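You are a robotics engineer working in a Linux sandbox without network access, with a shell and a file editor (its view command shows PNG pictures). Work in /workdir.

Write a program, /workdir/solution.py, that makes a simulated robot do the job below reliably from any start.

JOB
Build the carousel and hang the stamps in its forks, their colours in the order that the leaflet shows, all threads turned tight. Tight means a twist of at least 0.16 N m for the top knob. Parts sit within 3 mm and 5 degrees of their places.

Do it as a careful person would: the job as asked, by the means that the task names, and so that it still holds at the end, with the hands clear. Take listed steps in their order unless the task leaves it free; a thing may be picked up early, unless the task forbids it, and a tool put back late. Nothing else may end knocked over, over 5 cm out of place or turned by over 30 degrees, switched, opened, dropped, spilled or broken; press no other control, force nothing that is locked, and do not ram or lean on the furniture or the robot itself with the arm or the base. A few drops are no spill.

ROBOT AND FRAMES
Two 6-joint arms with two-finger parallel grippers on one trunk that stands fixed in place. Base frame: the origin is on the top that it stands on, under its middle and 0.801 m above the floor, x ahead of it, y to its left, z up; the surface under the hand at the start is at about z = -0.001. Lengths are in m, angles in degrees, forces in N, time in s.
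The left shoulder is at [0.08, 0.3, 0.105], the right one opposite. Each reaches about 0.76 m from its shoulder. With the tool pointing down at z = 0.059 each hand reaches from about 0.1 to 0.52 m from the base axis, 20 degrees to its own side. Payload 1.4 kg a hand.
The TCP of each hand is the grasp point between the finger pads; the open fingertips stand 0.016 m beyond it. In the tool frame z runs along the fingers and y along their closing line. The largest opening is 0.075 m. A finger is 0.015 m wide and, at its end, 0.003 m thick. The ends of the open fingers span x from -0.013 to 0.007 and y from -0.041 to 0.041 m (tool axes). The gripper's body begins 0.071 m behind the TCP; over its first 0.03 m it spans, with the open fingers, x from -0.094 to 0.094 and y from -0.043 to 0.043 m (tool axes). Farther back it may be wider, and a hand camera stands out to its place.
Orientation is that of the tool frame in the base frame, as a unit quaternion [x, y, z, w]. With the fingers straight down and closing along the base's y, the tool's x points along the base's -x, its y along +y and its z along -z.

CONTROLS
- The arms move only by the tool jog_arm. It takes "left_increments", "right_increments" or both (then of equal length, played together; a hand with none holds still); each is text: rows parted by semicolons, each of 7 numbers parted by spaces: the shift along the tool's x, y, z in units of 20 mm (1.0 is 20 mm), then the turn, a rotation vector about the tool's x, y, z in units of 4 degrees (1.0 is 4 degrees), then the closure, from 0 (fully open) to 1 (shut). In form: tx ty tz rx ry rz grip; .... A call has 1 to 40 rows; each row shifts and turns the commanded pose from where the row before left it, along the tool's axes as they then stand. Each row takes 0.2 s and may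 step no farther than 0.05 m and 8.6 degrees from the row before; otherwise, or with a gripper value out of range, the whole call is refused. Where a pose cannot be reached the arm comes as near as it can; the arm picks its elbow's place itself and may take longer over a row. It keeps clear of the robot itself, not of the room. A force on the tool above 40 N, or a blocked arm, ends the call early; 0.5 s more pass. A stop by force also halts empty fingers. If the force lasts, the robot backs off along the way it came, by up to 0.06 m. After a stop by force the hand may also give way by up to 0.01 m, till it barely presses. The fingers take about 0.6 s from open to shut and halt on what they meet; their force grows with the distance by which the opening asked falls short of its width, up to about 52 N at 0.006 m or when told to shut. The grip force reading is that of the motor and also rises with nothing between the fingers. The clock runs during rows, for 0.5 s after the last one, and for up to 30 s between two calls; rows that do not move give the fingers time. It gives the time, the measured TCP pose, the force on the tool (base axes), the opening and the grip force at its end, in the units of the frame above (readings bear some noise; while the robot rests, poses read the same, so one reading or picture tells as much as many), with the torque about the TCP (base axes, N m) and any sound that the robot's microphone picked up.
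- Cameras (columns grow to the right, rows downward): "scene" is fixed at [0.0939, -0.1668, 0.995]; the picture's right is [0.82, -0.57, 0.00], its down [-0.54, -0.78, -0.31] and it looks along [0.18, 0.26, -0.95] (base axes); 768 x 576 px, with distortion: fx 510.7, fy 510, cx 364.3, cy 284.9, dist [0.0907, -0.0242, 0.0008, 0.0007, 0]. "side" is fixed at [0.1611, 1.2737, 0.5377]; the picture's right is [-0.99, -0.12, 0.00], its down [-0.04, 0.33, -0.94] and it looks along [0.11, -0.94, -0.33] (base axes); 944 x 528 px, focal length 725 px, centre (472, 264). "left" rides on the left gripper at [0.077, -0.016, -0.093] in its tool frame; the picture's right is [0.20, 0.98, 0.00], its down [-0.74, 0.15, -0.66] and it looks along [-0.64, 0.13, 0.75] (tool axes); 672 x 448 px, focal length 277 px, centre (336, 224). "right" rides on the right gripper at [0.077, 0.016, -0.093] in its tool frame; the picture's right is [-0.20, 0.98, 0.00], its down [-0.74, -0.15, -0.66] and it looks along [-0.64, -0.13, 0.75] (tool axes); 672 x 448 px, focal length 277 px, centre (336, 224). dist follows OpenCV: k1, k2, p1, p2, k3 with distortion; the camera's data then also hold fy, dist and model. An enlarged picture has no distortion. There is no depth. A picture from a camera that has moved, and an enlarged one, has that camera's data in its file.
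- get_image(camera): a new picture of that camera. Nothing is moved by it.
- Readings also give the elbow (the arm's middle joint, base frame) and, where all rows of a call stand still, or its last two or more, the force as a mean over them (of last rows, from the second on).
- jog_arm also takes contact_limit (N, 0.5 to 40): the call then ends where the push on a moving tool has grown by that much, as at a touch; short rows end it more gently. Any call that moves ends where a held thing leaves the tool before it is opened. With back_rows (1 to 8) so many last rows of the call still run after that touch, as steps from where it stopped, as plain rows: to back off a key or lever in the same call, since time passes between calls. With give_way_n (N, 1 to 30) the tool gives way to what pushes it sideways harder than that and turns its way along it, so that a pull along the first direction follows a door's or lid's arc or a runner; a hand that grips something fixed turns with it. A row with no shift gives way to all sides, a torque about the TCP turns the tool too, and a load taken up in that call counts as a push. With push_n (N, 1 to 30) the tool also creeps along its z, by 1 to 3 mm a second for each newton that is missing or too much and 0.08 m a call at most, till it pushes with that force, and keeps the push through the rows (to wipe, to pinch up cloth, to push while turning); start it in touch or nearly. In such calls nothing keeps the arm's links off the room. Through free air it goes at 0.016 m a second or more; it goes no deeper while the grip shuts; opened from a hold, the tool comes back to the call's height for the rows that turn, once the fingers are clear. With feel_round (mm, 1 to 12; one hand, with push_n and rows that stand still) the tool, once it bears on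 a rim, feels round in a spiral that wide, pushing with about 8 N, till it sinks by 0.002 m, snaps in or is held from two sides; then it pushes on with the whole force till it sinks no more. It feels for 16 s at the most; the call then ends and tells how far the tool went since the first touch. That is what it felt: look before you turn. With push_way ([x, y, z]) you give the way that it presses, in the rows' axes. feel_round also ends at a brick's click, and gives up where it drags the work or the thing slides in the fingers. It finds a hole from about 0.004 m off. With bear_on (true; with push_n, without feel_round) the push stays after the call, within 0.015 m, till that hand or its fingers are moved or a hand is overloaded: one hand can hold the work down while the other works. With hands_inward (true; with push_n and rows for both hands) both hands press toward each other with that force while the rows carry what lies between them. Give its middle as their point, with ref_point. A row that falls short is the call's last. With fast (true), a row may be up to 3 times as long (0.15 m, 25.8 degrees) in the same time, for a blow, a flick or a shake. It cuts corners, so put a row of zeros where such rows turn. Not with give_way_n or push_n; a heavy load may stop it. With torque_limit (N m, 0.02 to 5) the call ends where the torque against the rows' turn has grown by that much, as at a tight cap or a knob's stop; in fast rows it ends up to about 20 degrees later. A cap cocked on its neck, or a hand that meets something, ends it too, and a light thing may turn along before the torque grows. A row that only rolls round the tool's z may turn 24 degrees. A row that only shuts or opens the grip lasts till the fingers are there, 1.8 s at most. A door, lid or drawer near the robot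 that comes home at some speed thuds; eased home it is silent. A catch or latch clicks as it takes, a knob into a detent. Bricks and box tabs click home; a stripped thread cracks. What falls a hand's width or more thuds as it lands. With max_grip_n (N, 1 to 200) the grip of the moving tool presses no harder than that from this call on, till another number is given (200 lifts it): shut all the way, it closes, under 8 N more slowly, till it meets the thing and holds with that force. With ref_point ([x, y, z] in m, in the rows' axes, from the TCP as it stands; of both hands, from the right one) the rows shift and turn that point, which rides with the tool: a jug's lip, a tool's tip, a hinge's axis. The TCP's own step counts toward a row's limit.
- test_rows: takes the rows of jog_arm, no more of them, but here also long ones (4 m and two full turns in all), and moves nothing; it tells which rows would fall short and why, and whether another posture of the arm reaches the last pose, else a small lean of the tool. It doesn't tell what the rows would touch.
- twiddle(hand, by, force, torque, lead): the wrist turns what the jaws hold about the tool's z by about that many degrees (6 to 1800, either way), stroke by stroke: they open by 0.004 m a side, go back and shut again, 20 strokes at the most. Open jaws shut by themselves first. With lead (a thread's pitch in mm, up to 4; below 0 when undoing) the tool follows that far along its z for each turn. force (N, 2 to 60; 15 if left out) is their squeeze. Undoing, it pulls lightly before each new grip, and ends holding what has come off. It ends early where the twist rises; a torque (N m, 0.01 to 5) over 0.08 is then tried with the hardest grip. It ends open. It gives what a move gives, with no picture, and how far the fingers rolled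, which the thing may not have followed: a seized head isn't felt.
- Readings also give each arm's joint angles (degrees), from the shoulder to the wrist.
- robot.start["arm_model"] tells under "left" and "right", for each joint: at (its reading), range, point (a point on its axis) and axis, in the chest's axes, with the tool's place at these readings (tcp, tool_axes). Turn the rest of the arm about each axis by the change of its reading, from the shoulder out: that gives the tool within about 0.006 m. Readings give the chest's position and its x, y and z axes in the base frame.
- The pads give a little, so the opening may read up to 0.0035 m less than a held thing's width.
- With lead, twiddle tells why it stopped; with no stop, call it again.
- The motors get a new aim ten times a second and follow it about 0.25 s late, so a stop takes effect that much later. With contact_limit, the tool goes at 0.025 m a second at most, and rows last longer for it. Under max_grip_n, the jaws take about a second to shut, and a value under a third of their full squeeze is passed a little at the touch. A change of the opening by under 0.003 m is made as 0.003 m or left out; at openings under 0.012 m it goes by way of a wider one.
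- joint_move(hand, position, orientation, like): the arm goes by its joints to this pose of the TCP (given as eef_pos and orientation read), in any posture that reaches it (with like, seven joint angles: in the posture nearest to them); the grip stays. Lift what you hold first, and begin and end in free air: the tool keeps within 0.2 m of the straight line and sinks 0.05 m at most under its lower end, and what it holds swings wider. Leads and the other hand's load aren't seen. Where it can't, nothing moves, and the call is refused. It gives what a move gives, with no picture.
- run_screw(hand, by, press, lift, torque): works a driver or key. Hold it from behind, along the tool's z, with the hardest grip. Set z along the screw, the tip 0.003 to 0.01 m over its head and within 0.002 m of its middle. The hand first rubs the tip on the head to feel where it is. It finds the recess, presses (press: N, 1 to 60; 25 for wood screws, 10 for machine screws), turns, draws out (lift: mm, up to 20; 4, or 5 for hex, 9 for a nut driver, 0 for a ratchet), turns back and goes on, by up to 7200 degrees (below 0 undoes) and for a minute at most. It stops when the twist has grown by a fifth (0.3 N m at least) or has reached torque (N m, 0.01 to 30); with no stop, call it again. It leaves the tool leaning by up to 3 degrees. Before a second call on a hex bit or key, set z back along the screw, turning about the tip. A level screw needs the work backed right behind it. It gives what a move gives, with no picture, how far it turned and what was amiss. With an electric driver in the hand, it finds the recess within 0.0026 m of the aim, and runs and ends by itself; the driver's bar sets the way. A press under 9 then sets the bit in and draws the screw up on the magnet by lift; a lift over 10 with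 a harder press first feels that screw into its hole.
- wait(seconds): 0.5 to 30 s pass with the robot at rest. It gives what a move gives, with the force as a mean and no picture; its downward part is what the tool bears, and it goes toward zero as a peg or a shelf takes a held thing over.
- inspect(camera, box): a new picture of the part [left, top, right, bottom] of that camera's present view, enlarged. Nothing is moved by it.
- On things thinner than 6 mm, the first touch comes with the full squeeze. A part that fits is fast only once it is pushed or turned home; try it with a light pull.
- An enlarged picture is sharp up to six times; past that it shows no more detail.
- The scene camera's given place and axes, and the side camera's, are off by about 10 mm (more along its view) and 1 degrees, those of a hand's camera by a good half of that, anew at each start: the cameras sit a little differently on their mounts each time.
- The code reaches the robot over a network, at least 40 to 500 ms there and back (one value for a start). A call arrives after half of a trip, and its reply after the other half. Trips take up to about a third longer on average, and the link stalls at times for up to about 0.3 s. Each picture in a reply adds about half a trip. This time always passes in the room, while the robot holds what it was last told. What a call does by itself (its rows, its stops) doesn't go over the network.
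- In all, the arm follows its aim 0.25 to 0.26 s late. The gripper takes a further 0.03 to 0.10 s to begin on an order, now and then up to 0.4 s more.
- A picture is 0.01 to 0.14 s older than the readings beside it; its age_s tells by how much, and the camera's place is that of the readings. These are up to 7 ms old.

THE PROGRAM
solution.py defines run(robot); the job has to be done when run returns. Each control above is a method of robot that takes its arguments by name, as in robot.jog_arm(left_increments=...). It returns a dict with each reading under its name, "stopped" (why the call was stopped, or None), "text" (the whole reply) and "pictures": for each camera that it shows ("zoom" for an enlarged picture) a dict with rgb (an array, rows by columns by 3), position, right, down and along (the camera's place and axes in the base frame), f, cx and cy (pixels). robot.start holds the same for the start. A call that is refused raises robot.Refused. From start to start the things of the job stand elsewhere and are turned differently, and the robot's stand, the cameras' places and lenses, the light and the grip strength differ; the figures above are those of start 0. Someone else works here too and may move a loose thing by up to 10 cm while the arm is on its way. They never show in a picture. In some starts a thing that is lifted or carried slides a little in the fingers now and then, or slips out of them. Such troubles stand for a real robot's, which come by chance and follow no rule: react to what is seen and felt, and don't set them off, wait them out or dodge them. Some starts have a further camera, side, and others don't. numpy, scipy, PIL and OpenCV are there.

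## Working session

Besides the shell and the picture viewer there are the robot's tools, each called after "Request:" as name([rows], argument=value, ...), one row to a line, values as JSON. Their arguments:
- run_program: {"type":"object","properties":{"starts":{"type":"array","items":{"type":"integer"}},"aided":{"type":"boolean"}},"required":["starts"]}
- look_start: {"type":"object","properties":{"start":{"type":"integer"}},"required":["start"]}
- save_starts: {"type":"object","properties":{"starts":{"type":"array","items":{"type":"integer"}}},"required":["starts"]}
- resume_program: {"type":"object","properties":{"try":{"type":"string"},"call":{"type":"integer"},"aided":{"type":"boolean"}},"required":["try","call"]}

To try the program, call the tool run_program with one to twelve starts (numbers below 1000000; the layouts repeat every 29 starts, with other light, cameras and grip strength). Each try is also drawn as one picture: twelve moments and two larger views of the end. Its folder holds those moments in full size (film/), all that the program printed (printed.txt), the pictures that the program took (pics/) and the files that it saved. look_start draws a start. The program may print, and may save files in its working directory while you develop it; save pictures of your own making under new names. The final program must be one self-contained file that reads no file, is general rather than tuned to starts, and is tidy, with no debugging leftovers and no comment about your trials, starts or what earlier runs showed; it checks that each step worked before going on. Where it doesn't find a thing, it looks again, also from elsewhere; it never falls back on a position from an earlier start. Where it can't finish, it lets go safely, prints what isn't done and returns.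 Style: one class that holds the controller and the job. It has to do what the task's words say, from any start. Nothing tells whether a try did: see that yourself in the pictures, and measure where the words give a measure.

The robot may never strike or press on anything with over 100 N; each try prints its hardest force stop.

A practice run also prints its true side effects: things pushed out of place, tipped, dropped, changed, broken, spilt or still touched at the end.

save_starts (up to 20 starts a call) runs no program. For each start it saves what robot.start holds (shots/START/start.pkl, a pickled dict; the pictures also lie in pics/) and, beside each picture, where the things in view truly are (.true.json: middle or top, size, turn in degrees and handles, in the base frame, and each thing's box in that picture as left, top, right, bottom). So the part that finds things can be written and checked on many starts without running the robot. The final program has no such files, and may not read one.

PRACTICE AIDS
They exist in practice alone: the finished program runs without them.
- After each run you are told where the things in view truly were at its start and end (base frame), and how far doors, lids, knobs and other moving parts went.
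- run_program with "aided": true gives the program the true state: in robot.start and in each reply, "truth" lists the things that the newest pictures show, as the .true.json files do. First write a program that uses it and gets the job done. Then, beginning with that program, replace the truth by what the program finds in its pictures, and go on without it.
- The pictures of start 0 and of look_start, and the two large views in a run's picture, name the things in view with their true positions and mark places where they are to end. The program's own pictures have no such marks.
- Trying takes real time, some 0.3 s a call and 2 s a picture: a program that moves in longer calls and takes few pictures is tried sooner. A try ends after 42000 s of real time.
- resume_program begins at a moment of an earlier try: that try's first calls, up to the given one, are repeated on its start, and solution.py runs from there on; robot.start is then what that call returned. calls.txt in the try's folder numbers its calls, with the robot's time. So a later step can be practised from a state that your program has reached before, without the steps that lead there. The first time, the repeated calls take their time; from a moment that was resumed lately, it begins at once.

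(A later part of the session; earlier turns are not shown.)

```bash
cd /workdir && cat src/30_motion.py src/40_sense.py
```

```text
class CarouselBuilder:
    """The controller and the job. A step that goes wrong raises RuntimeError and is tried anew."""

    def __init__(self, robot):
        self.robot, self.reply = robot, robot.start
        self.arms = {}
        for hand in SIDE:
            mount = inv(self.told_pose(hand)) @ picture_pose(robot.start["pictures"][hand])
            self.arms[hand] = Record(aim=self.joints(hand), opening=FULL_OPENING,
                                     offsets=np.zeros(6), stand=np.eye(4), told_mount=mount,
                                     mount=mount, way_out=[])
        self.scene_error = np.eye(4)
        self.fixtures, self.floor, self.caution = robot_fixtures(), 0.09, 0.045
        self.things, self.order, self.tight = [], {}, False
        self.foot = self.new_thing("foot", "bottle green")

    def new_thing(self, kind, paint):
        name = f"{paint} stamp" if "stamp" in kind else kind
        thing = Record(number=len(self.things), name=name, kind=kind, paint=paint, pose=None,
                       holder=None, fork=None, askew=False, rounds=0, misses=[])
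        self.things.append(thing)
        return thing

    # ------------------------------------------------------------- the arms' state

    def told_pose(self, hand):
        pose = shift(self.reply[hand + "_eef_pos"])
        pose[:3, :3] = Rotation.from_quat(self.reply[hand + "_orientation"]).as_matrix()
        return pose

    def joints(self, hand):
        return arm_joints(hand, self.told_pose(hand))

    def frames(self, hand, joints):
        return self.arms[hand].stand @ arm_frames(hand, joints + self.arms[hand].offsets)[0]

    def tool(self, hand):
        return self.frames(hand, self.joints(hand))[-1]

    def joints_for(self, hand, tool):
        return arm_joints(hand, inv(self.arms[hand].stand) @ tool) - self.arms[hand].offsets

    def width(self, hand):
        return self.reply[hand + "_width"]

    def load(self, hand):
        return next((thing for thing in self.things if thing.holder == hand), None)

    # ----------------------------------------------------------- the things' state

    def frame_of(self, holder):
        """The pose of what holds a thing: a hand, another thing or, with None, the work top."""
        if holder is None:
            return np.eye(4)
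        return self.tool(holder) if isinstance(holder, str) else self.pose_of(holder)

    def pose_of(self, thing):
        return self.frame_of(thing.holder) @ thing.pose

    def put(self, thing, holder, pose):
        """Note where a thing is and what holds it."""
        thing.holder, thing.pose = holder, inv(self.frame_of(holder)) @ pose

    def known(self):
        return [thing for thing in self.things if thing.pose is not None]

    def part(self, kind):
        return next(thing for thing in self.things if thing.kind == kind)

    def held_by(self, holder):
        return [thing for thing in self.things if thing.holder == holder]

    def is_fitted(self, thing):
        return thing is self.foot or isinstance(thing.holder, Record)

    # ------------------------------------------------------------------ clearance

    def obstacles(self, hand, without=(), working=False):
        """What a hand has to keep clear of.

        At work the other arm makes way, and the fingers may go down to the top.
        """
        clouds = [apply(self.pose_of(thing), shape_of(thing.kind).cloud) for thing in self.known()
                  if thing.holder != hand and thing not in without]
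        frames = self.frames(OTHER[hand], self.joints(OTHER[hand]))
        near, far = link_balls(frames)
        gripper = moved_balls(frames[-1], gripper_balls(OTHER[hand], self.arms[OTHER[hand]].opening))
        balls = np.vstack([near, far, gripper[gripper[:, 3] > 0], gripper[gripper[:, 3] < 0][::12]])
        return Record(tree=cKDTree(np.vstack(clouds + [-UP])), balls=near[:3] if working else balls,
                      floors=(BOARD, -1) if working else (self.floor, self.floor))

    def clearance(self, hand, joints, obstacles, opening=None, load=None):
        """The least gap between an arm in a posture, with its load, and anything else."""
        frames = self.frames(hand, joints)
        if opening is None:
            opening = GRIPS[load.kind].width if load else self.arms[hand].opening
        balls = gripper_balls(hand, opening)
        if load:
            points = apply(load.pose, shape_of(load.kind).cloud[::7])
            balls = np.vstack([balls, np.c_[points, np.zeros(len(points))]])
        near, far = link_balls(frames)
        balls = np.vstack([far, moved_balls(frames[-1], balls)])
        centres, radii = balls[:, :3], balls[:, 3]
        own = (cdist(centres, near[:, :3]) - near[:, 3]).min(1) - 0.005
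        own[:len(far)] = 1
        others = np.min([obstacles.tree.query(centres, eps=0.1, distance_upper_bound=0.06 + self.caution)[0],
                         (cdist(centres, obstacles.balls[:, :3]) - obstacles.balls[:, 3]).min(1) - 0.01,
                         distance_to(self.fixtures, centres)], 0)
        height = centres[:, 2] - np.where(radii > 0, *obstacles.floors)
        return (np.min([own, others - self.caution, height], 0) - radii).min()

    def route(self, hand, goal, margin=MARGIN):
        """Postures that lead clear of everything to the goal, or None."""
        load, obstacles = self.load(hand), self.obstacles(hand)
        nodes = [self.joints(hand), goal]
        ends = [(end, self.clearance(hand, end, obstacles, load=load)) for end in nodes]
        for end in nodes[:2]:
            tool = self.frames(hand, end)[-1]
            back = -heading(bearing(-tool[:3, 0]))
            for away, up in ((0, 0.04), (0, 0.1), (0.05, 0.05), (0.1, 0.03), (0.1, 0.12), (0, 0.18)):
                nodes.append(self.joints_for(hand, shift(away * back + up * UP) @ tool))
        for outward, shape in product(-np.linspace(nodes[0][0], goal[0], 3), WAYPOINTS):
            nodes.append(posture(hand, outward, *shape))
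        nodes = nodes[:2] + [np.clip(node, *(JOINT_RANGE + (4, -4)).T) for node in nodes[2:]]

        @lru_cache(maxsize=None)
        def free(i, j):
            share, length = 0, travel(nodes[i], nodes[j]) + 1e-6
            while share < 1:
                joints = nodes[i] + share * (nodes[j] - nodes[i])
                needed = min([margin] + [gap - 1.5 * MM + margin * travel(end, joints) / 0.075
                                         for end, gap in ends])
                spare = self.clearance(hand, joints, obstacles, load=load) - needed
                if spare < 0:
                    return False
                share += np.clip(0.7 * spare, 0.008, 0.03) / length
            return True

        lengths = np.array([[travel(a, b) + 0.03 for b in nodes] for a in nodes])
        while True:
            way, before = [1], dijkstra(lengths, indices=0, return_predecessors=True)[1]
            if before[1] < 0:
                return None
            while way[0]:
                way.insert(0, before[way[0]])
            blocked = next((leg for leg in zip(way, way[1:]) if not free(*leg)), None)
            if not blocked:
                return [nodes[k] for k in way[1:]]
            lengths[blocked] = lengths[blocked[::-1]] = np.inf

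    # --------------------------------------------------------------------- motion

    def play(self, hand, postures, stride=0.035, **options):
        """Move through the postures, by about stride a row. Tell whether the move was completed."""
        arm, rows = self.arms[hand], []
        pose = arm_frames(hand, arm.aim)[0][-1]
        for goal in postures:
            count = max(travel(arm.aim, goal) / stride, 1)
            while True:
                aims = np.linspace(arm.aim, goal, round(count) + 1)[1:]
                poses = [pose] + [arm_frames(hand, aim)[0][-1] for aim in aims]
                steps = np.array([offset(np.eye(4), inv(a) @ b) for a, b in zip(poses, poses[1:])])
                if norm(steps[:, :3], axis=1).max() < 0.048 and norm(steps[:, 3:], axis=1).max() < 8.3:
                    break
                count = 1.15 * count + 1
            rows += [[*step[:3] / 0.02, *step[3:] / 4, 1 - arm.opening / FULL_OPENING] for step in steps]
            arm.aim, pose = aims[-1], poses[-1]
        for first in range(0, len(rows), 40):
            text = "; ".join(" ".join(f"{value:.5f}" for value in row) for row in rows[first:first + 40])
            self.reply = self.robot.jog_arm(**{hand + "_increments": text}, **options)
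            if self.reply["stopped"]:
                arm.aim = self.joints(hand)
                break
        thing = self.load(hand)
        if thing and not self.holds(hand, thing):
            self.release(hand)
            raise RuntimeError(f"the {thing.name} slipped out of the fingers")
        return not self.reply["stopped"]

    def back_out(self, hand):
        """Leave a narrow place by the way that was noted on going in."""
        arm = self.arms[hand]
        while arm.way_out:
            self.glide(hand, arm.way_out.pop(0), 0.006)

    def go(self, hand, goal):
        """Travel through free air to a posture."""
        self.back_out(hand)
        if travel(self.arms[hand].aim, goal) < 0.004:
            return
        postures = self.route(hand, goal) or self.route(hand, goal, MARGIN / 3)
        if postures is None:
            raise RuntimeError(f"the {hand} arm has no free way")
        if not self.play(hand, postures):
            raise RuntimeError(f"the {hand} arm was stopped: {self.reply['stopped']}")
        self.settle(hand, 0.7)

    def park(self, outward=125):
        """Swing both arms out of the scene camera's way."""
        for hand in SIDE:
            self.go(hand, posture(hand, outward, 0.33, 0.22, 28))

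    def rest(self, hand):
        """Draw an arm back and aside, out of the other one's way."""
        self.go(hand, posture(hand, 70, *WAYPOINTS[0]))

    def glide(self, hand, goal, stride=0.008, **options):
        """Move the tool straight to a pose. Tell whether the move was completed."""
        arm = self.arms[hand]
        start = self.frames(hand, arm.aim)[-1]
        step = offset(start, goal)
        count = int(max(norm(step[:3]) / stride, norm(step[3:]) / 5)) + 1
        postures = [self.joints_for(hand, nudge(start, step * (k + 1) / count)) for k in range(count)]
        if min(map(joint_margin, postures)) < -1:
            raise RuntimeError(f"the {hand} arm cannot reach")
        return self.play(hand, postures, **options)

    def steer(self, hand, goal, stride=0.008, slack=1):
        """Glide to a pose till the soft joints come to rest there. Tell whether they did."""
        for _ in range(4):
            if not self.glide(hand, goal, stride):
                return False
            self.settle(hand, 0.45)
            miss = offset(self.tool(hand), goal)
            if norm(miss / (MM, MM, 1.6 * MM, 1, 1, 1)) < slack:
                break
        return norm(miss[:3]) < 3 * MM

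    def settle(self, hand, share):
        """Learn from where the joints have come to rest what they are truly aiming at."""
        arm = self.arms[hand]
        arm.aim = arm.aim + share * (self.joints(hand) - arm.aim)

    def set_opening(self, hand, opening, **options):
        arm = self.arms[hand]
        arm.opening = opening
        self.play(hand, [arm.aim], **options)

    def holds(self, hand, thing):
        return -0.007 < self.width(hand) - GRIPS[thing.kind].width < 0.004

    def release(self, hand):
        """Open the fingers a little, and leave the load where it is."""
        thing = self.load(hand)
        if thing:
            self.put(thing, None, self.pose_of(thing))
            self.arms[hand].way_out = []
            self.set_opening(hand, GRIPS[thing.kind].width + RELEASE)

    # -------------------------------------------------------------------- looking

    def camera_pose(self, camera, told=None):
        """Where a camera truly is, now or when it is told to be at a pose."""
        if camera not in SIDE:
            return self.scene_error @ picture_pose(self.robot.start["pictures"][camera])
        arm = self.arms[camera]
        joints = self.joints(camera) if told is None else arm_joints(camera, told @ inv(arm.told_mount))
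        return self.frames(camera, joints)[-1] @ arm.mount

    def snap(self, camera, point, radius):
        """A new picture, enlarged to show a ball of that radius round the point."""
        whole = view_of(self.robot.start["pictures"][camera], self.camera_pose(camera))
        distance = max((point - whole.eye) @ whole.pose[:3, 2], 0.05)
        share = whole.f * radius * norm(point - whole.eye) / distance ** 2 / whole.size[1]
        half = whole.size * np.clip(share, 1 / 12, 1 / 2)
        middle = np.clip(project(whole, point), half, whole.size - half)
        box = [round(edge) for edge in np.r_[middle - half, middle + half]]
        picture = self.robot.inspect(camera=camera, box=box)["pictures"]["zoom"]
        view = view_of(picture, self.camera_pose(camera, picture_pose(picture)))
        view.camera, view.told = camera, picture_pose(picture)
        view.aim, view.radius, view.distance = point, radius, distance
        return view

    def look(self, camera, point, radius):
        return studied(self.snap(camera, point, radius))

    def tiles(self):
        """The scene camera's views of the whole work top."""
        whole = view_of(self.robot.start["pictures"]["scene"], self.camera_pose("scene"))
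        points = np.array(list(product((0.11, 0.38), np.linspace(-0.46, 0.58, 5), [0.03])))
        return [self.look("scene", point, 0.22) for point in points
                if in_frame(whole, project(whole, point), -60)]

    def allows(self, thing, place):
        """Whether a loose thing can be at a place, going by what else is known to be there."""
        taken = [(apply(other.pose, KINDS[other.kind].spot * UP), 0.017) for other in self.known()
                 if other is not thing and other.holder is None]
        return (distance_to(self.fixtures, place) > 0
                and sum(norm((place - miss)[:2]) < 0.012 for miss in thing.misses) < 2
                and all(norm((place - spot)[:2]) > room for spot, room in taken))

    def find(self, thing, views):
        """Look for a loose thing in the views, and confirm the best leads in closer ones."""
        allowed, best = partial(self.allows, thing), None
        for fallen in (False, True):
            checked = []
            for lead in sorted(search(views, thing, fallen, allowed), key=lambda match: -match.score):
                shape = shape_of(thing.kind)
                place = apply(lead.pose, shape.middle)
                if lead.score < 0.35 or len(checked) == 3:
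                    break
                if any(norm(place - other) < 0.02 for other in checked):
                    continue
                checked.append(place)
                close = [self.look(lead.view.camera, place, shape.size + 0.045)]
                matches = search(close, thing, False, allowed)
                for match in matches:
                    match.score += 0.05
                matches += search(close, thing, True, allowed)
                best = max(matches + [best] * bool(best), key=lambda match: match.score, default=None)
                if best and best.score > KINDS[thing.kind].sure:
                    thing.pose = best.pose
                    return True
        return False

    # ------------------------------------------------------------------ measuring

    def screens(self, view, thing):
        """The bodies that may hide a part of a thing in a view."""
        def cone(kind, pose):
            way = apply(pose, shape_of(kind).middle) - view.eye
            return unit(way), np.arcsin(min(shape_of(kind).size / norm(way), 1))

        bodies = [(other.kind, self.pose_of(other)) for other in self.known() if other is not thing]
        for hand in SIDE:
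            bodies += gripper_bodies(self.tool(hand), self.width(hand))
        axis, spread = cone(thing.kind, self.pose_of(thing))
        return [body for body in bodies
                if cone(*body)[0] @ axis > np.cos(cone(*body)[1] + spread)]

    def match(self, view, thing):
        """The best match of a thing in a view, near where it is believed to be."""
        pose, screens = self.pose_of(thing), self.screens(view, thing)
        pivot = UP * np.clip(apply(inv(pose), view.aim)[2], 0, 2 * shape_of(thing.kind).middle[2])
        centre, axis, angles, doubt = apply(pose, pivot), UP, [0], [0.004] * 3 + [1, 1, 5]
        if isinstance(thing.holder, str):
            axis, angles, doubt = self.tool(thing.holder)[:3, 1], [0, -6, 6, -13, 13], [0.003] * 3 + [4] * 3
        elif thing.kind in FORKS:
            angles = wrap(np.arange(0, KINDS[thing.kind].period, 3), KINDS[thing.kind].period)
        elif KINDS[thing.kind].period or lean(pose) > 30:
            angles = [0, -8, 8]
        guesses = [rough_match(view, thing.kind, shift(depth * unit(centre - view.eye))
                               @ turn(axis, angle, centre) @ pose, screens, 0.011)
                   for depth in (0, -0.006, 0.006) for angle in angles]
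        guesses = [pose] + [guess for _, guess in sorted(guesses, key=lambda pair: -pair[0])[:3]]
        best = max((fine_match(view, thing.kind, guess, screens, doubt, pivot) for guess in guesses),
                   key=lambda match: match.score)
        best.view, best.thing, best.centre = view, thing, centre
        best.step = offset(pose @ shift(pivot), best.pose @ shift(pivot))
        return best

    def measure(self, cameras, things, point, radius):
        """Set the things' poses right by new pictures, and return the things that were seen.

        The first camera counts as true, the others only for how the things lie to each other.
        The carousel moves as one body, but for the turn of its wheels.
        """
        views = [self.look(camera, point, radius) for camera in cameras]
        matches = [(k, self.match(view, thing)) for k, view in enumerate(views) for thing in things]
        matches = [(k, match) for k, match in matches if match.score > SEEN]
        doubt = np.r_[[0.004, 0.004, 0.002, 0.3, 0.3, 0.001], [0.004] * 3 + [5] * 3,
                      [1e-6] * 3 + [1e-4] * 3, ([0.003] * 3 + [0.4] * 3) * (len(views) - 1)]
        weight, wish = np.diag(doubt ** -2.0), np.zeros(len(doubt))
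        for k, match in matches:
            fitted, chosen = self.is_fitted(match.thing), np.zeros(len(doubt) // 6)
            chosen[[0 if fitted else 1, 2 + k]] = 1
            slopes = np.kron(chosen, leverage(match.centre - point))
            trust = blurred(match.weight, PLAY_ON_ROD if match.thing.holder is self.foot else MATCH_DOUBT)
            weight, wish = weight + slopes.T @ trust @ slopes, wish + slopes.T @ trust @ match.step
        moves = [nudge(shift(point), step) @ shift(-point)
                 for step in np.linalg.solve(weight, wish).reshape(-1, 6)]
        self.foot.pose = shift(apply(moves[0], point) - point) @ self.foot.pose
        seen = []
        for _, match in matches:
            thing = match.thing
            if thing not in seen:
                seen.append(thing)
                if not self.is_fitted(thing):
                    self.put(thing, thing.holder, moves[1] @ self.pose_of(thing))
                elif thing.kind in FORKS:
                    thing.pose = nudge(thing.pose, np.r_[0, 0, 0, match.step[3:]])
        return seen

    # ---------------------------------------------------------------- calibration

    def see_fingertips(self, hand):
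        """Where the hand's camera has the point between the open fingertips, and how surely."""
        tool = self.tool(hand)
        view = self.look(hand, apply(tool, FINGERTIPS), 0.042)
        guesses = [rough_match(view, "open jaws", shift(depth * view.pose[:3, 2]) @ tool, (), 0.018,
                               -0.014)[1] for depth in np.linspace(-0.015, 0.015, 7)]
        match = max((fine_match(view, "open jaws", guess, (), [0.005] * 3 + [0.5] * 3, FINGERTIPS, -0.014)
                     for guess in guesses), key=lambda match: match.score)
        return match.score, apply(inv(view.pose) @ match.pose, FINGERTIPS)

    def viewpoints(self, hand, count):
        """Postures, as unlike each other as can be, from which a hand's camera sees the work."""
        rng, obstacles, choices = np.random.default_rng(0), self.obstacles(hand), []
        for _ in range(900):
            way, reach, height, tilt, roll, aside = rng.uniform((-75, 0.17, 0.14, -5, -55, -0.25),
                                                                (65, 0.45, 0.3, 55, 55, 0.25))
            place = arm_base(hand) * (1, 1, 0) + reach * heading(way * SIDE[hand]) + height * UP
            facing = bearing(self.foot.pose[:3, 3] + (0.15, aside, 0) - place)
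            joints = self.joints_for(hand, tool_pose(place, facing, tilt, roll))
            if (place[0] < self.foot.pose[0, 3] + 0.01 and joint_margin(joints) > 6
                    and self.frames(hand, joints)[:, 2, 3].max() < 0.48
                    and self.clearance(hand, joints, obstacles) > MARGIN):
                choices.append(joints)
        chosen = choices[:1]
        while len(chosen) < min(count, len(choices)):
            chosen.append(choices[cdist(choices, chosen).min(1).argmax()])
        tour = [self.joints(hand)]
        while chosen:
            tour.append(chosen.pop(np.argmin([travel(tour[-1], joints) for joints in chosen])))
        return tour[1:]

    def calibrate(self):
        """Find the errors of the arms and cameras, and make the work top the level z = 0."""
        for outward in PARKING:
            self.park(outward)
            views = self.tiles()
            if self.find(self.foot, views):
                break
        else:
            raise RuntimeError("the foot is nowhere to be seen")
        views += [self.snap("scene", self.foot.pose[:3, 3] + (0.2, aside, 0.24), 0.14)
                  for aside in (-0.12, 0.1)]
        tips = {}
        for hand, arm in self.arms.items():
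            seen = []
            for number, joints in enumerate(self.viewpoints(hand, 14)):
                postures = self.route(hand, joints)
                if postures and self.play(hand, postures):
                    view = self.snap(hand, apply(self.camera_pose(hand), 0.3 * UP), 1)
                    view.mount = arm.told_mount
                    view.joints = arm_joints(hand, view.told @ inv(view.mount))
                    views.append(view)
                if number % 3 == 0:
                    seen.append(self.see_fingertips(hand))
            clearest = sorted(seen, key=lambda pair: -pair[0])[:3]
            tips[hand] = arm.told_mount, np.median([point for _, point in clearest], 0)
            self.park()
        errors, points = adjust(views, tips)
        self.scene_error = views[0].pose @ inv(views[0].told)
        foot = self.scene_error @ self.foot.pose
        level = levelling(foot, [view for view in views if in_frame(view, project(view, foot[:3, 3]))])
        self.scene_error = level @ self.scene_error
        for hand, arm in self.arms.items():
            mount, arm.offsets, base = errors[hand].reshape(3, 6)
            arm.mount, arm.stand = nudge(arm.told_mount, mount), level @ stand_of(hand, base)
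        self.foot.pose = shift((level @ foot)[:3, 3])
        return apply(level, points)

    def read_leaflet(self, points):
        """The colours for each wheel, from the leaflet's view from above."""
        sheet = sheet_frame(points)
        if sheet is None:
            raise RuntimeError("the leaflet is nowhere to be seen")
        for camera in ("scene", "right", "left"):
            if camera in SIDE:
                outward = SIDE[camera] * bearing(sheet[:3, 3] - arm_base(camera))
                self.go(camera, posture(camera, outward, 0.2, 0.3, 65))
            for drawing in dark_drawings(self.snap(camera, sheet[:3, 3], 0.22), sheet):
                plan = read_plan(self.snap(camera, drawing[:3, 3], 0.075), drawing)
                if plan:
                    self.fixtures += desk_fixtures(drawing)
                    return plan
        raise RuntimeError("the leaflet cannot be read")
```

```bash
cd /workdir && cat src/50_handle.py
```

```text
    # ------------------------------------------------------------------- planning

    def grasps(self, thing):
        """The ways to hold a thing, each as its cost, the tool's pose and the thing's pose in it."""
        grip, pose, ways = GRIPS[thing.kind], self.pose_of(thing), []
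        if isinstance(thing.holder, str):
            return [(0, self.tool(thing.holder), thing.pose)]
        for pose in [pose] + [pose @ turn(X, 180, TUBE / 2 * UP)] * (thing.kind == "tube"):
            facings, tilts, point = range(0, 360, 10), grip.tilts, grip.point
            if 40 < lean(pose) < 140:
                facings, tilts, point = bearing(pose[:3, 2]) + np.array([0, 180]), LYING_TILTS, 0.008 * UP
            if lean(pose) < 140 or thing.kind != "tube":
                for facing, (rank, tilt) in product(facings, enumerate(tilts)):
                    tool = tool_pose(apply(pose, grip.height * UP), facing, tilt) @ inv(shift(point))
                    ways.append((0.7 * rank, tool, inv(tool) @ pose))
        return ways

    def stack_height(self):
        return BOSS + sum(STACK[thing.kind] for thing in self.held_by(self.foot))

    def rod_goals(self, thing):
        """Where a part may be let go on the rod: as low as the gripper's body allows."""
        height, period = self.stack_height(), KINDS[thing.kind].period or 10
        falls = [ROD_TOP - 0.004 - height] if thing.kind == "knob" else np.arange(0.001, 0.056, 0.006)
        first = bearing(self.foot.pose[:3, 3] - arm_base("left")) + period / 2
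        return [Record(pose=shift(self.foot.pose[:3, 3] + (height + fall) * UP) @ turn(UP, first + yaw),
                       cost=fall / 0.01 + abs(wrap(yaw, period)) / 10, spin=0,
                       entry=(ROD_TOP + 0.018 - height - fall) * UP, exit=(0.06, 0.005))
                for yaw in range(0, 360, 10) for fall in falls if height + fall < ROD_TOP - 0.003]

    def fork_goals(self, stamp):
        """Where a stamp may be hung, each with the spin that its wheel needs beforehand."""
        wheel = self.part(stamp.kind.replace("stamp", "wheel"))
        colours, period = self.order[wheel.kind], KINDS[wheel.kind].period
        forks, spins, goals = range(0, 360, period), [0], []
        for other in self.held_by(wheel):
            steps = colours.index(stamp.paint) - colours.index(other.paint)
            forks, spins = [other.fork + steps * period], range(-150, 181, 30)
        for fork, spin, side in product(forks, spins, (90, -90)):
            seat = turn(UP, fork) @ shift((FORK_RADIUS[wheel.kind], 0, PLATE - UNDER_HEAD)) @ turn(UP, side)
            frame = upright(self.pose_of(wheel)) @ turn(UP, spin)
            goals.append(Record(pose=frame @ seat, cost=5 * bool(spin) + abs(spin) / 40, spin=spin,
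                                entry=0.034 * frame[:3, :3] @ heading(fork) + RAISED * UP,
                                exit=(0.025, 0.03), wheel=wheel, fork=fork, seat=seat))
        return goals

    def goals(self, thing):
        return self.rod_goals(thing) if thing.kind in STACK else self.fork_goals(thing)

    def plan(self, thing, goals):
        """The best hand, grasp and goal for bringing a thing to one of the goals, or None."""
        held, width = isinstance(thing.holder, str), GRIPS[thing.kind].width
        grasp_costs, tools, grasps = map(np.array, zip(*self.grasps(thing)))
        taking = np.array([picking_path(tool) for tool in tools])
        seats = np.array([goal.pose for goal in goals]) @ inv(grasps)[:, None]
        entries = np.array([shift(goal.entry) for goal in goals]) @ seats
        placing = np.stack([seats, entries, withdrawn(seats, *goals[0].exit)], 2)
        spinning = next(([goal.wheel] + self.held_by(goal.wheel) for goal in goals if goal.spin), [])
        best = Record(cost=np.inf)
        for hand in [thing.holder] if held else [hand for hand in SIDE if not self.load(hand)]:
            obstacles = [self.obstacles(hand, [thing] + others, True) for others in ([], spinning)]

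            @lru_cache(maxsize=None)
            def crowding(joints, opening, spun):
                gap = self.clearance(hand, np.array(joints), obstacles[spun], width + opening)
                return (max(0.018 - gap, 0) / 0.007) ** 2 if gap > 0.0055 else np.inf

            take, place = self.joints_for(hand, taking), self.joints_for(hand, placing)
            costs = (strain(place, 4 * held).max(-1) + [goal.cost for goal in goals]
                     + (0 if held else (grasp_costs + strain(take).max(-1))[:, None]))
            for i, j in zip(*np.unravel_index(np.argsort(costs, axis=None), costs.shape)):
                cost = costs[i, j]
                if cost >= best.cost:
                    break
                checks = [(joints, SPREAD, False) for joints in take[i] if not held]
                checks += [(joints, RELEASE, bool(goals[j].spin)) for joints in place[i, j]]
                for joints, opening, spun in checks:
                    if cost < best.cost:
                        cost += crowding(tuple(joints.round(1)), opening, spun)
                if cost < best.cost:
                    best = Record(cost=cost, hand=hand, thing=thing, tool=tools[i], grasp=grasps[i],
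                                  goal=goals[j])
        return best if best.cost < np.inf else None

    # -------------------------------------------------------------------- picking

    def see(self, hand, thing):
        """Measure a thing with a hand's camera. Tell whether it was there."""
        shape = shape_of(thing.kind)
        point = apply(self.pose_of(thing), shape.middle)
        return bool(self.measure([hand], [thing], point, min(shape.size + 0.018, 0.075)))

    def pick(self, plan, lift=0.04):
        """Take a thing as planned and lift it."""
        hand, thing, arm, grip = plan.hand, plan.thing, self.arms[plan.hand], GRIPS[plan.thing.kind]
        self.rest(OTHER[hand])
        self.back_out(hand)
        arm.opening = grip.width + SPREAD
        self.go(hand, self.joints_for(hand, picking_path(plan.tool)[0]))
        self.put(thing, None, plan.tool @ plan.grasp)
        spot = apply(thing.pose, grip.height * UP)
        for stage in (1, 2):
            if not self.see(hand, thing):
                thing.misses.append(apply(thing.pose, KINDS[thing.kind].spot * UP))
                raise RuntimeError(f"the {thing.name} is not where it was")
            path = picking_path(shift(apply(thing.pose, grip.height * UP) - spot) @ plan.tool)
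            arm.way_out = path[stage - 1::-1]
            if not self.steer(hand, path[stage], slack=3 - stage):
                raise RuntimeError(f"the hand met something on its way to the {thing.name}")
        self.set_opening(hand, 0)
        if not self.holds(hand, thing):
            self.set_opening(hand, max(grip.width, self.width(hand)) + SPREAD)
            raise RuntimeError(f"the fingers missed the {thing.name}")
        self.put(thing, hand, thing.pose)
        thing.misses, arm.way_out = [], [shift(lift * UP) @ path[2]]
        self.back_out(hand)
        if not self.see(hand, thing):
            raise RuntimeError(f"the {thing.name} lies askew in the fingers")

    def let_go(self, hand, goal):
        self.release(hand)
        self.arms[hand].way_out = [withdrawn(self.tool(hand), *goal.exit)]
        self.back_out(hand)

    @contextmanager
    def placing(self, thing, goal):
        """Carry a thing to a goal's entry, and let go at the end, also where it slipped in by itself."""
        hand = thing.holder
        self.rest(OTHER[hand])
        self.go(hand, self.joints_for(hand, shift(goal.entry) @ goal.pose @ inv(thing.pose)))
        try:
            yield hand
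        except RuntimeError:
            if self.load(hand):
                raise
        self.let_go(hand, goal)

    # ------------------------------------------------------------ parts on the rod

    def watch(self, hand, point):
        """Bring a free hand's camera to where it sees a point from nearby."""
        outward = SIDE[hand] * bearing(point - arm_base(hand))
        obstacles, distance = self.obstacles(hand), norm((point - arm_base(hand))[:2])
        self.arms[hand].opening = FULL_OPENING
        for gap, aside, tilt in product((0.15, 0.19, 0.23, 0.11), (0, 15, -15, 30), (48, 40, 32)):
            joints = posture(hand, outward + aside, max(distance - gap, 0.15), point[2] + 0.035, tilt)
            if joint_margin(joints) > 4 and self.clearance(hand, joints, obstacles) > 0.035:
                return self.go(hand, joints)

    def on_axis(self, thing, height):
        """The tool's pose that holds its load on the rod's axis at a height."""
        on_foot = upright(inv(self.foot.pose) @ self.pose_of(thing))
        on_foot[:3, 3] = height * UP
        return self.foot.pose @ on_foot @ inv(thing.pose)

    def sight_rod(self, cameras, thing, height):
        """Measure a part against the rod at about a height; return its pose in the foot's frame."""
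        near = [other for other in self.held_by(self.foot)
                if other.pose[2, 3] + STACK[other.kind] > max(height - 0.04, self.stack_height() - MM)]
        seen = self.measure(cameras, [thing, self.foot] + near, apply(self.foot.pose, height * UP), 0.052)
        if thing not in seen or len(seen) < 2:
            raise RuntimeError(f"the {thing.name} is not seen at the rod")
        return inv(self.foot.pose) @ self.pose_of(thing)

    def centre_over_rod(self, hand, thing):
        """Bring a held part's bore right over the rod's top."""
        for number in range(8):
            seen = self.sight_rod([hand, OTHER[hand]], thing, ROD_TOP + 0.006)
            if number and norm(seen[:2, 3]) < (0.7 + 0.1 * number) * MM and lean(seen) < 1.2:
                return
            self.steer(hand, self.on_axis(thing, ROD_TOP + 0.005), 0.003)
        raise RuntimeError(f"the {thing.name} does not come to rest over the rod")

    def slide_on(self, thing, goal):
        """Put a held part over the rod and let it down to its place."""
        height, low = self.stack_height(), goal.pose[2, 3] - self.foot.pose[2, 3]
        with self.placing(thing, goal) as hand:
            cameras = [hand, OTHER[hand]]
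            self.watch(OTHER[hand], apply(self.foot.pose, ROD_TOP * UP))
            self.centre_over_rod(hand, thing)
            self.arms[hand].way_out = [shift(0.012 * UP) @ self.tool(hand)]
            self.glide(hand, self.on_axis(thing, max(low, ROD_TOP - 0.008)), 0.002, contact_limit=18)
            seen = self.sight_rod(cameras, thing, ROD_TOP)
            if seen[2, 3] > max(low, ROD_TOP - 0.007) + 0.003 or norm(seen[:2, 3]) > 0.0025:
                raise RuntimeError(f"the {thing.name} did not go over the rod")
            if not any(self.glide(hand, self.on_axis(thing, low), 0.005, contact_limit=22) for _ in range(6)):
                if self.pose_of(thing)[2, 3] > goal.pose[2, 3] + 0.015:
                    raise RuntimeError(f"the {thing.name} sticks on the rod")
        if thing.kind == "knob":
            height = ROD_TOP - 0.005
        seat = upright(inv(self.foot.pose) @ thing.pose)
        seat[:3, 3] = height * UP
        thing.pose = self.foot.pose @ seat
        seen = self.sight_rod(cameras, thing, height + STACK[thing.kind])
        if norm(seen[:2, 3]) > 0.004 or abs(seen[2, 3] - height) > 0.006:
            raise RuntimeError(f"the {thing.name} is not in its place")
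        thing.holder, thing.pose = self.foot, seat

    # ------------------------------------------------------------------- the knob

    def at_knob(self, facing, tilt):
        point = apply(self.pose_of(self.part("knob")), GRIPS["knob"].height * UP)
        return tool_pose(point, facing, tilt) @ inv(shift(GRIPS["knob"].point))

    def best_stroke(self):
        """The hand, the tilt and the clockwise facings of the longest stroke on the knob."""
        strokes = []
        for hand, tilt in product(SIDE, (28, 34, 40, 46)):
            obstacles = self.obstacles(hand, [self.part("knob")], True)
            middle, facings = bearing(self.foot.pose[:3, 3] - arm_base(hand)), set()
            for way in (1, -1):
                for facing in middle + way * np.arange(0, 61, 7.5):
                    joints = self.joints_for(hand, self.at_knob(facing, tilt))
                    if joint_margin(joints) < 8 or self.clearance(hand, joints, obstacles, 0.04) < 0.012:
                        break
                    facings.add(facing)
            reach = norm(self.foot.pose[:3, 3] - arm_base(hand))
            strokes.append((len(facings) - tilt / 20 - 5 * reach, hand, tilt, sorted(facings)[::-1]))
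        _, hand, tilt, facings = max(strokes)
        if len(facings) < 5:
            raise RuntimeError("the knob cannot be reached for turning")
        return hand, tilt, facings

    def thread_left(self, hand):
        """Measure the carousel's place, and how high the knob still stands over the small wheel."""
        knob, wheel = self.part("knob"), self.part("small wheel")
        seat = knob.pose
        self.put(knob, None, self.pose_of(knob))
        seen = self.measure([hand], [knob, wheel], apply(self.foot.pose, 0.195 * UP), 0.055)
        height = (inv(self.foot.pose) @ knob.pose)[2, 3]
        knob.holder, knob.pose = self.foot, seat
        if len(seen) < 2:
            raise RuntimeError("the knob is not seen on the rod")
        seat[2, 3] = height
        return height - self.stack_height()

    def stroke(self, hand, tilt, facings, push, rows):
        """Grip the knob and turn it, pressing down so that the foot stays put.

        Return the twists that were read, one for every so many rows.
        """
        knob, twists = self.part("knob"), []
        self.steer(hand, self.at_knob(facings[0], tilt), slack=1.4)
        self.set_opening(hand, 0)
        gripped = self.holds(hand, knob)
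        postures = [self.joints_for(hand, self.at_knob(facing, tilt)) for facing in facings]
        if gripped:
            self.play(hand, [pressing(hand, postures[0], push)], 0.005)
            for first in range(1, len(postures), rows):
                self.play(hand, [pressing(hand, joints, push) for joints in postures[first:first + rows]], 0.06)
                twists.append(self.reply[hand + "_torque"][2])
            self.play(hand, postures[-1:], 0.005)
        self.set_opening(hand, GRIPS["knob"].width + SPREAD)
        if not gripped:
            raise RuntimeError("the fingers missed the knob")
        return twists

    def screw_down(self):
        """Turn the knob home, stroke by stroke, till it takes well over the twist asked for."""
        hand, tilt, facings = self.best_stroke()
        arm, running = self.arms[hand], []
        self.rest(OTHER[hand])
        arm.opening = GRIPS["knob"].width + SPREAD
        self.go(hand, self.joints_for(hand, self.at_knob(facings[0], tilt) @ shift(-0.03 * UP)))
        for number in range(70):
            left = self.thread_left(hand)
            if len(running) > 3 and running[-1] > np.percentile(running, 40) + 0.75 * TIGHT:
                slowly = np.linspace(facings[0], facings[0] - 18, 7)
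                twist = np.median(self.stroke(hand, tilt, slowly, 11, 1)[2:]) - np.percentile(running, 40)
                self.glide(hand, self.at_knob(facings[0], tilt))
                if twist > 1.6 * TIGHT:
                    self.tight = left < 0.002
                    break
            running += self.stroke(hand, tilt, facings, 6, len(facings) if left > 0.0015 else 4)
            self.play(hand, [self.joints_for(hand, self.at_knob(facing, tilt)) for facing in facings[::-1]], 0.06)
        self.glide(hand, withdrawn(self.tool(hand), 0.04, 0.015))
        if not self.tight:
            raise RuntimeError("the knob does not go tight")

    # ------------------------------------------------------------------ the stamps

    def at_fork(self, stamp, goal, out, up):
        """The tool's pose that holds a stamp so far outside and above its seat."""
        wheel = self.pose_of(goal.wheel)
        head = upright(wheel @ goal.seat @ shift(UNDER_HEAD * UP))
        away = out * unit(wheel[:3, :3] @ heading(goal.fork) * (1, 1, 0)) + up * UP
        return shift(away) @ head @ shift(-UNDER_HEAD * UP) @ inv(stamp.pose)

    def sight_fork(self, hand, stamp, goal):
        """Measure a stamp against its wheel, and return the step from its seat to where it is."""
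        seat = goal.seat @ shift(UNDER_HEAD * UP)
        point = (apply(self.pose_of(stamp), 0.036 * UP) * 2 + self.pose_of(goal.wheel)[:3, 3]) / 3
        if len(self.measure([hand], [stamp, goal.wheel], point, 0.07)) < 2:
            raise RuntimeError(f"the {stamp.name} is not seen at the {goal.wheel.name}")
        return offset(seat, inv(self.pose_of(goal.wheel)) @ self.pose_of(stamp) @ shift(UNDER_HEAD * UP))

    def lower_into_fork(self, hand, stamp, goal):
        self.arms[hand].way_out = [self.at_fork(stamp, goal, out, RAISED) for out in (0, 0.034)]
        self.sight_fork(hand, stamp, goal)
        self.steer(hand, self.at_fork(stamp, goal, 0, 0.003), 0.003)
        self.glide(hand, self.at_fork(stamp, goal, 0, 0.0005), 0.002)

    def confirm_hung(self, hand, stamp, goal):
        """Check that a stamp hangs in its fork, and note whether it needs setting straight."""
        miss = self.sight_fork(hand, stamp, goal)
        if norm(miss[:3]) > 0.016:
            raise RuntimeError(f"the {stamp.name} is not in its fork")
        self.put(stamp, goal.wheel, stamp.pose)
        stamp.fork, stamp.askew = goal.fork, norm(miss[:3]) > 0.0023 or norm(miss[3:]) > 4

    def hang(self, stamp, goal):
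        """Slide a held stamp's neck into its fork from outside, and let its head down on it."""
        with self.placing(stamp, goal) as hand:
            for _ in range(2):
                self.sight_fork(hand, stamp, goal)
                self.steer(hand, self.at_fork(stamp, goal, 0.025, RAISED), 0.004)
            self.arms[hand].way_out = [self.tool(hand)]
            self.glide(hand, self.at_fork(stamp, goal, 0.001, RAISED), 0.003)
            self.lower_into_fork(hand, stamp, goal)
        self.confirm_hung(hand, stamp, goal)

    def lead_round(self, stamps, spin):
        """Take one of the hanging stamps, spin its wheel by it and set it straight in its fork."""
        plans = [self.plan(stamp, [goal for goal in self.fork_goals(stamp) if goal.spin == spin])
                 for stamp in stamps]
        plan = min(filter(None, plans), key=lambda plan: plan.cost, default=None)
        if plan is None:
            return False
        hand, stamp, goal = plan.hand, plan.thing, plan.goal
        self.pick(plan, 0.005)
        start, axis = self.tool(hand), self.foot.pose[:3, 3]
        self.play(hand, [self.joints_for(hand, turn(UP, angle, axis) @ start)
                         for angle in np.linspace(0, spin, abs(spin) // 3 + 1)])
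        goal.wheel.pose = turn(UP, spin) @ goal.wheel.pose
        self.lower_into_fork(hand, stamp, goal)
        self.let_go(hand, goal)
        self.confirm_hung(hand, stamp, goal)
        return True

    # ------------------------------------------------------------- setting aside

    def free_places(self, thing):
        """Places on the work top that look flat and have room, the best first."""
        size = shape_of(thing.kind).size
        grid = np.array(list(product(np.arange(0.14, 0.42, 0.02), np.arange(-0.42, 0.5, 0.02), [0.0])))
        tree = cKDTree(np.vstack([apply(self.pose_of(other), shape_of(other.kind).cloud)[:, :2]
                                  for other in self.known() if other is not thing]))
        room = np.minimum(tree.query(grid[:, :2])[0], distance_to(self.fixtures, grid)) - size
        costs = np.maximum(0.1 - room, 0) / 0.03 + norm(grid - (0.27, 0, 0), axis=1) / 0.15
        self.park()
        view = self.look("scene", np.array([0.28, 0.04, 0]), 0.5)
        reach = 2 * int((size + 0.012) * view.f / view.distance) + 1
        contrast = cv2.dilate(np.sqrt(view.tensor[..., 2]), cv2.getStructuringElement(cv2.MORPH_ELLIPSE, (reach, reach)))
        costs += np.minimum(sample(contrast, project(view, grid)[None])[0], 0.12) / 0.02
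        places = []
        for place in grid[room > 0.025][np.argsort(costs[room > 0.025])]:
            if all(norm(place - other) > 0.1 for other in places):
                places.append(place)
        return places[:5]

    def set_aside(self, thing, to_be_fitted):
        """Put a thing down elsewhere, if asked so that it can be fitted from there."""
        pose, holder, shape = self.pose_of(thing), thing.holder, shape_of(thing.kind)
        rests = [turn(axis, angle) for axis, angle in [(X, 0)] + KINDS[thing.kind].falls]
        downs = [apply(turn(UP, yaw), rest[2, :3]) for rest in rests
                 for yaw in range(0, 360, KINDS[thing.kind].period or 2)]
        up = pose[:3, :3] @ max(downs, key=lambda way: way @ pose[2, :3])
        rest = turn(np.cross(up, UP), np.degrees(np.arccos(min(up[2], 1)))) @ pose
        rest = shift(-np.r_[apply(rest, shape.middle)[:2], apply(rest, shape.cloud)[:, 2].min()]) @ rest
        for place in self.free_places(thing):
            goals = []
            for yaw in range(0, 360, 30):
                self.put(thing, None, shift(place + BOARD * UP) @ turn(UP, yaw) @ rest)
                onward = self.plan(thing, self.goals(thing)) if to_be_fitted else Record(cost=0)
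                goals.append(Record(pose=thing.pose, cost=onward.cost if onward else 40, spin=0,
                                    entry=0.04 * UP, exit=(0.015, 0.04)))
            self.put(thing, holder, pose)
            plan = self.plan(thing, goals)
            if plan:
                if not holder:
                    self.pick(plan)
                with self.placing(thing, plan.goal) as hand:
                    for height in np.arange(0.005, -0.013, -0.002):
                        tool = shift(height * UP) @ plan.goal.pose @ inv(thing.pose)
                        self.glide(hand, tool, 0.005)
                        if self.tool(hand)[2, 3] > tool[2, 3] + 0.002:
                            break
                return True
        return False
```

```bash
cd /workdir && cat src/60_job.py dev/harness.py dev/e8.py dev/ed.py dev/L dev/build.sh
```

```text
    # --------------------------------------------------------------------- the job

    def prepare(self):
        """Calibrate, read the leaflet and find the kit."""
        self.order = self.read_leaflet(self.calibrate())
        for wheel, colours in self.order.items():
            for colour in colours:
                self.new_thing(wheel.replace("wheel", "stamp"), colour)
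        for kind, paint in PARTS:
            self.new_thing(kind, paint)
        self.take_stock()
        self.floor, self.caution = PEGS, 0

    def find_carousel(self):
        """Find the carousel anew, as it may have been moved."""
        view = self.look("scene", self.foot.pose[:3, 3], 0.22)
        pose = rough_match(view, "foot", self.foot.pose, self.screens(view, self.foot), 0.12)[1]
        before = self.foot.pose
        self.foot.pose = shift(on_level(view, project(view, pose[:3, 3]), 0))
        if self.match(view, self.foot).score < SEEN:
            self.foot.pose = before

    def take_stock(self):
        """Find the carousel and all loose things anew."""
        missing = [thing for thing in self.things if thing.holder is None and thing is not self.foot]
        for outward in PARKING:
            self.park(outward)
            views = self.tiles()
            self.find_carousel()
            for thing in missing:
                thing.pose = None
            missing = [thing for thing in missing if not self.find(thing, views)]
            if not missing:
                return

    def steps_left(self):
        steps = list(STEPS)
        for thing in self.things:
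            if isinstance(thing.holder, Record):
                steps.remove(thing.kind)
        return steps

    def fit_one(self, kind):
        """Take the next action that brings a thing of a kind nearer to its place."""
        things = [thing for thing in self.known() if thing.kind == kind and not self.is_fitted(thing)]
        loads = list(filter(None, map(self.load, SIDE)))
        if not things:
            raise RuntimeError(f"a {kind} is nowhere to be seen")
        plans = [self.plan(thing, self.goals(thing)) for thing in loads or things if thing in things]
        plan = min(filter(None, plans), key=lambda plan: plan.cost, default=None)
        if plan is None:
            if not any(self.set_aside(thing, thing in things) for thing in loads or things):
                raise RuntimeError(f"the {things[0].name} cannot be brought to its place")
        elif plan.goal.spin:
            spins = [int(np.clip(plan.goal.spin, -most, most)) for most in (90, 60, 30)]
            if not any(self.lead_round(self.held_by(plan.goal.wheel), spin) for spin in spins):
                raise RuntimeError(f"the {plan.goal.wheel.name} cannot be turned")
        elif not loads:
            self.pick(plan)
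        elif kind in STACK:
            self.slide_on(plan.thing, plan.goal)
        else:
            self.hang(plan.thing, plan.goal)

    def act(self):
        """Take the next action. Tell whether there was anything left to do."""
        askew = [thing for thing in self.things if thing.askew and thing.rounds < 3]
        if askew:
            askew[0].rounds += 1
            self.lead_round(askew[:1], 0)
        elif self.is_fitted(self.part("knob")) and not self.tight:
            self.screw_down()
        elif self.steps_left():
            self.fit_one(self.steps_left()[0])
        else:
            return False
        return True

    def build(self):
        """Work through the leaflet's steps, taking stock after anything that goes wrong."""
        actions, upset = Counter(), False
        while max(actions.values(), default=0) < PATIENCE:
            actions[len(self.steps_left())] += 1
            try:
                if upset:
                    self.take_stock()
                upset = False
                if not self.act():
                    return
            except RuntimeError as trouble:
                print(f"Looking again: {trouble}.")
                upset = True


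# ===================================================================== dev harness
import os, sys, time, pickle, traceback
np.set_printoptions(suppress=True, precision=2, linewidth=200)
U6 = np.array([1000, 1000, 1000, 1, 1, 1])
class Tap:
    def __init__(s, robot):
        s.r = robot; s.start = robot.start; s.Refused = robot.Refused; s.n = 0; s.np = 0; s.truth = robot.start.get('truth'); s.t = 0
        s.f = open('replies.txt', 'w', buffering=1)
    def __getattr__(s, name):
        def call(**k):
            r = getattr(s.r, name)(**k); s.n += 1
            if r.get('truth'): s.truth = r['truth']
            if name in ('inspect', 'get_image'): s.np += 1
            else:
                s.t = r.get('time_s', s.t)
                print(s.n, name, {a: (b.count(';') + 1 if 'incr' in a else b) for a, b in k.items()}, r['text'].replace('\n', ' | '), file=s.f)
                if r.get('stopped'): log('STOPPED', r['stopped'][:110])
                for key in r:
                    if 'sound' in key or 'heard' in key: log('SOUND', key, r[key])
            return r
        return call
TAP = None; MARKS = True; STOP = None
def log(*a): print('[%d t%.0f c%.0f]' % (TAP.n, TAP.t, time.process_time()), *a)
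def overlay(view, items, name):
    im = (255 * (view.rgb[..., ::-1] / 255.) ** 0.75).astype('u1').copy()
    for (kind, pose, screens), col in zip(items, [(255, 0, 255), (0, 255, 0), (255, 255, 0)] * 9):
        for u in outline(view, kind, pose, screens, 260)[1]: cv2.circle(im, tuple(int(x) for x in np.round((u - 0.5) * 16)), 13, col, -1, cv2.LINE_AA, 4)
    os.makedirs('ov', exist_ok=True)
    cv2.imwrite('ov/%04d_%s_%s.jpg' % (getattr(view, 'n', TAP.n), view.camera, name.replace(' ', '_')), im[::-1, ::-1] if view.camera in SIDE else im)
class Dev(CarouselBuilder):
    def snap(s, *a):
        v = super().snap(*a); v.n = TAP.n
        os.makedirs('views', exist_ok=True)
        pickle.dump({**vars(v), 'rgb': cv2.imencode('.jpg', v.rgb, [1, 96])[1]}, open('views/%04d.pkl' % v.n, 'wb'))
        return v
    def play(s, hand, postures, *a, **k):
        before = s.arms[hand].aim.copy(); ok = super().play(hand, postures, *a, **k)
        print(TAP.n, SIDE[hand], int(ok), *np.round(np.r_[s.arms[hand].aim, s.joints(hand), postures[-1], postures[-2] if len(postures) > 1 else before], 3), file=open('joints.txt', 'a'))
        return ok
    def find(s, thing, views):
        ok = super().find(thing, views)
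        log('find', thing.name, ok, ok and (apply(thing.pose, shape_of(thing.kind).middle) * 1000, round(lean(thing.pose))))
        return ok
    def match(s, view, thing):
        m = super().match(view, thing); s.shown.setdefault(view.n, (view, []))[1].append((thing.kind, m.pose, s.screens(view, thing)))
        print(TAP.n, view.camera, thing.name, '%.2f' % m.score, (m.step * U6).round(1), file=open('match.txt', 'a')); s.sc.append(round(float(m.score), 2)); return m
    def measure(s, cameras, things, *a, **k):
        s.shown = {}; s.sc = []; r = super().measure(cameras, things, *a, **k)
        for view, items in s.shown.values(): overlay(view, items, things[0].name)
        s.shown = {}; return r
    def sight_rod(s, cams, thing, h):
        try: r = super().sight_rod(cams, thing, h)
        except RuntimeError: log(' rod unseen', s.sc); raise
        log(' rod', (r[:3, 3] * 1000).round(1), 'lean %.1f' % lean(r), s.sc); return r
    def sight_fork(s, hand, stamp, goal):
        try: r = super().sight_fork(hand, stamp, goal)
        except RuntimeError: log(' fork unseen', s.sc); raise
        R = turn(UP, -goal.fork)[:3, :3]; log(' fork', (R @ r[:3] * 1000).round(1), (R @ r[3:]).round(1), s.sc); return r
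    def thread_left(s, hand):
        a = s.foot.pose[:3, 3].copy(); r = super().thread_left(hand); s.tl = ('left %.1f' % (r * 1000), s.sc, ((s.foot.pose[:3, 3] - a) * 1000).round(1)); return r
    def stroke(s, hand, tilt, facings, *a):
        r = super().stroke(hand, tilt, facings, *a); log(' stroke', hand, tilt, round(facings[0] - facings[-1]), r, *s.tl); return r
    def act(s):
        if MARKS: s.mark('%04d' % (TAP.n + 1))
        if STOP and STOP(s): return False
        return super().act()
    def steer(s, hand, goal, *a, **k):
        n = TAP.n; r = super().steer(hand, goal, *a, **k); print(TAP.n, 'steer', TAP.n - n, (offset(s.tool(hand), goal) * U6).round(1), file=open('match.txt', 'a')); return r
    def see(s, hand, thing):
        a = s.pose_of(thing) @ shift(shape_of(thing.kind).middle); r = super().see(hand, thing); log(' see', thing.name, s.sc, (offset(a, s.pose_of(thing) @ shift(shape_of(thing.kind).middle)) * U6).round(1)); return r
    def pick(s, p, *a):
        a_, b = p.tool, p.goal.pose @ inv(p.grasp)
        log('PICK', p.thing.name, p.hand, 'cost %.1f' % p.cost, 'pick %.0f/%.0f place %.0f/%.0f' % (wrap(bearing(a_[:3, 1]) - 90), 180 - lean(a_), wrap(bearing(b[:3, 1]) - 90), 180 - lean(b)), (p.tool[:3, 3] * 1000).round(), (p.goal.pose[:3, 3] * 1000).round(), p.goal.spin)
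        return super().pick(p, *a)
    def mark(s, name):
        s.reply = s.robot.wait(seconds=0.5); print(TAP.n, name, file=open('marks.txt', 'a'))
        pickle.dump(({k: v for k, v in vars(s).items() if k != 'robot'}, s.robot.start, TAP.n), open('mark_%s.pkl' % name, 'wb'))
def begin(robot, resume=None):
    global TAP
    sys.stdout = open('log.txt', 'w', buffering=1); cv2.setNumThreads(1)
    TAP = Tap(robot)
    if resume:
        state, TAP.start, TAP.n = pickle.load(open('/workdir/runs/' + resume, 'rb'))
    b = Dev(TAP)
    b.shown = {}
    if resume:
        if 'plan' in state: state['order'] = state.pop('plan')
        vars(b).update(state)
        for a in b.arms.values(): a.aim = a.aim - vars(a).pop('lag', 0)
        if not hasattr(b.foot, 'holder'):
            for t in b.things: t.holder = None
            b.floor, b.caution = PEGS, 0; b.foot.pose = shift(apply(b.foot.pose, 0.05 * UP) - 0.05 * UP)
        for t in b.things:
            for k, v in dict(fork=None, askew=False, rounds=0, misses=[]).items(): vars(t).setdefault(k, v)
        for a in b.arms.values(): vars(a).setdefault('way_out', [])
    return b
def run(robot):
    b=begin(robot,'007_start0/mark_survey.pkl')
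    try: b.build(); log('LEFT',b.steps_left(),b.tight)
    except Exception: traceback.print_exc(file=sys.stdout)
def sub(path, old, new, count=1):
    s=open(path).read(); assert s.count(old)>=1,(path,old); open(path,'w').write(s.replace(old,new) if count==0 else s.replace(old,new,count))
def between(path, a, b, new):
    s=open(path).read(); i=s.index(a); j=s.index(b,i) if b else len(s); open(path,'w').write(s[:i]+new+s[j:])
H,S,V,F,C,M,N,P,J=['/workdir/src/'+x+'.py' for x in ('00_head','10_shapes','20_vision','22_search','25_calib','30_motion','40_sense','50_handle','60_job')]
#!/bin/bash
cd /workdir; d=$(ls -d runs/* | tail -1); [ -n "$1" ] && d=$(ls -d runs/$1* | tail -1); echo $d; cut -c1-220 $d/log.txt | sed 's/  */ /g; s/\[ /[/g; s/ \]/]/g'
#!/bin/bash
# usage: build.sh [experiment.py]
cd /workdir
if [ -z "$1" ]; then cat src/*.py > solution.py; else cat src/*.py dev/harness.py "$@" > solution.py; fi
python3 -m py_compile solution.py && wc -l solution.py
```

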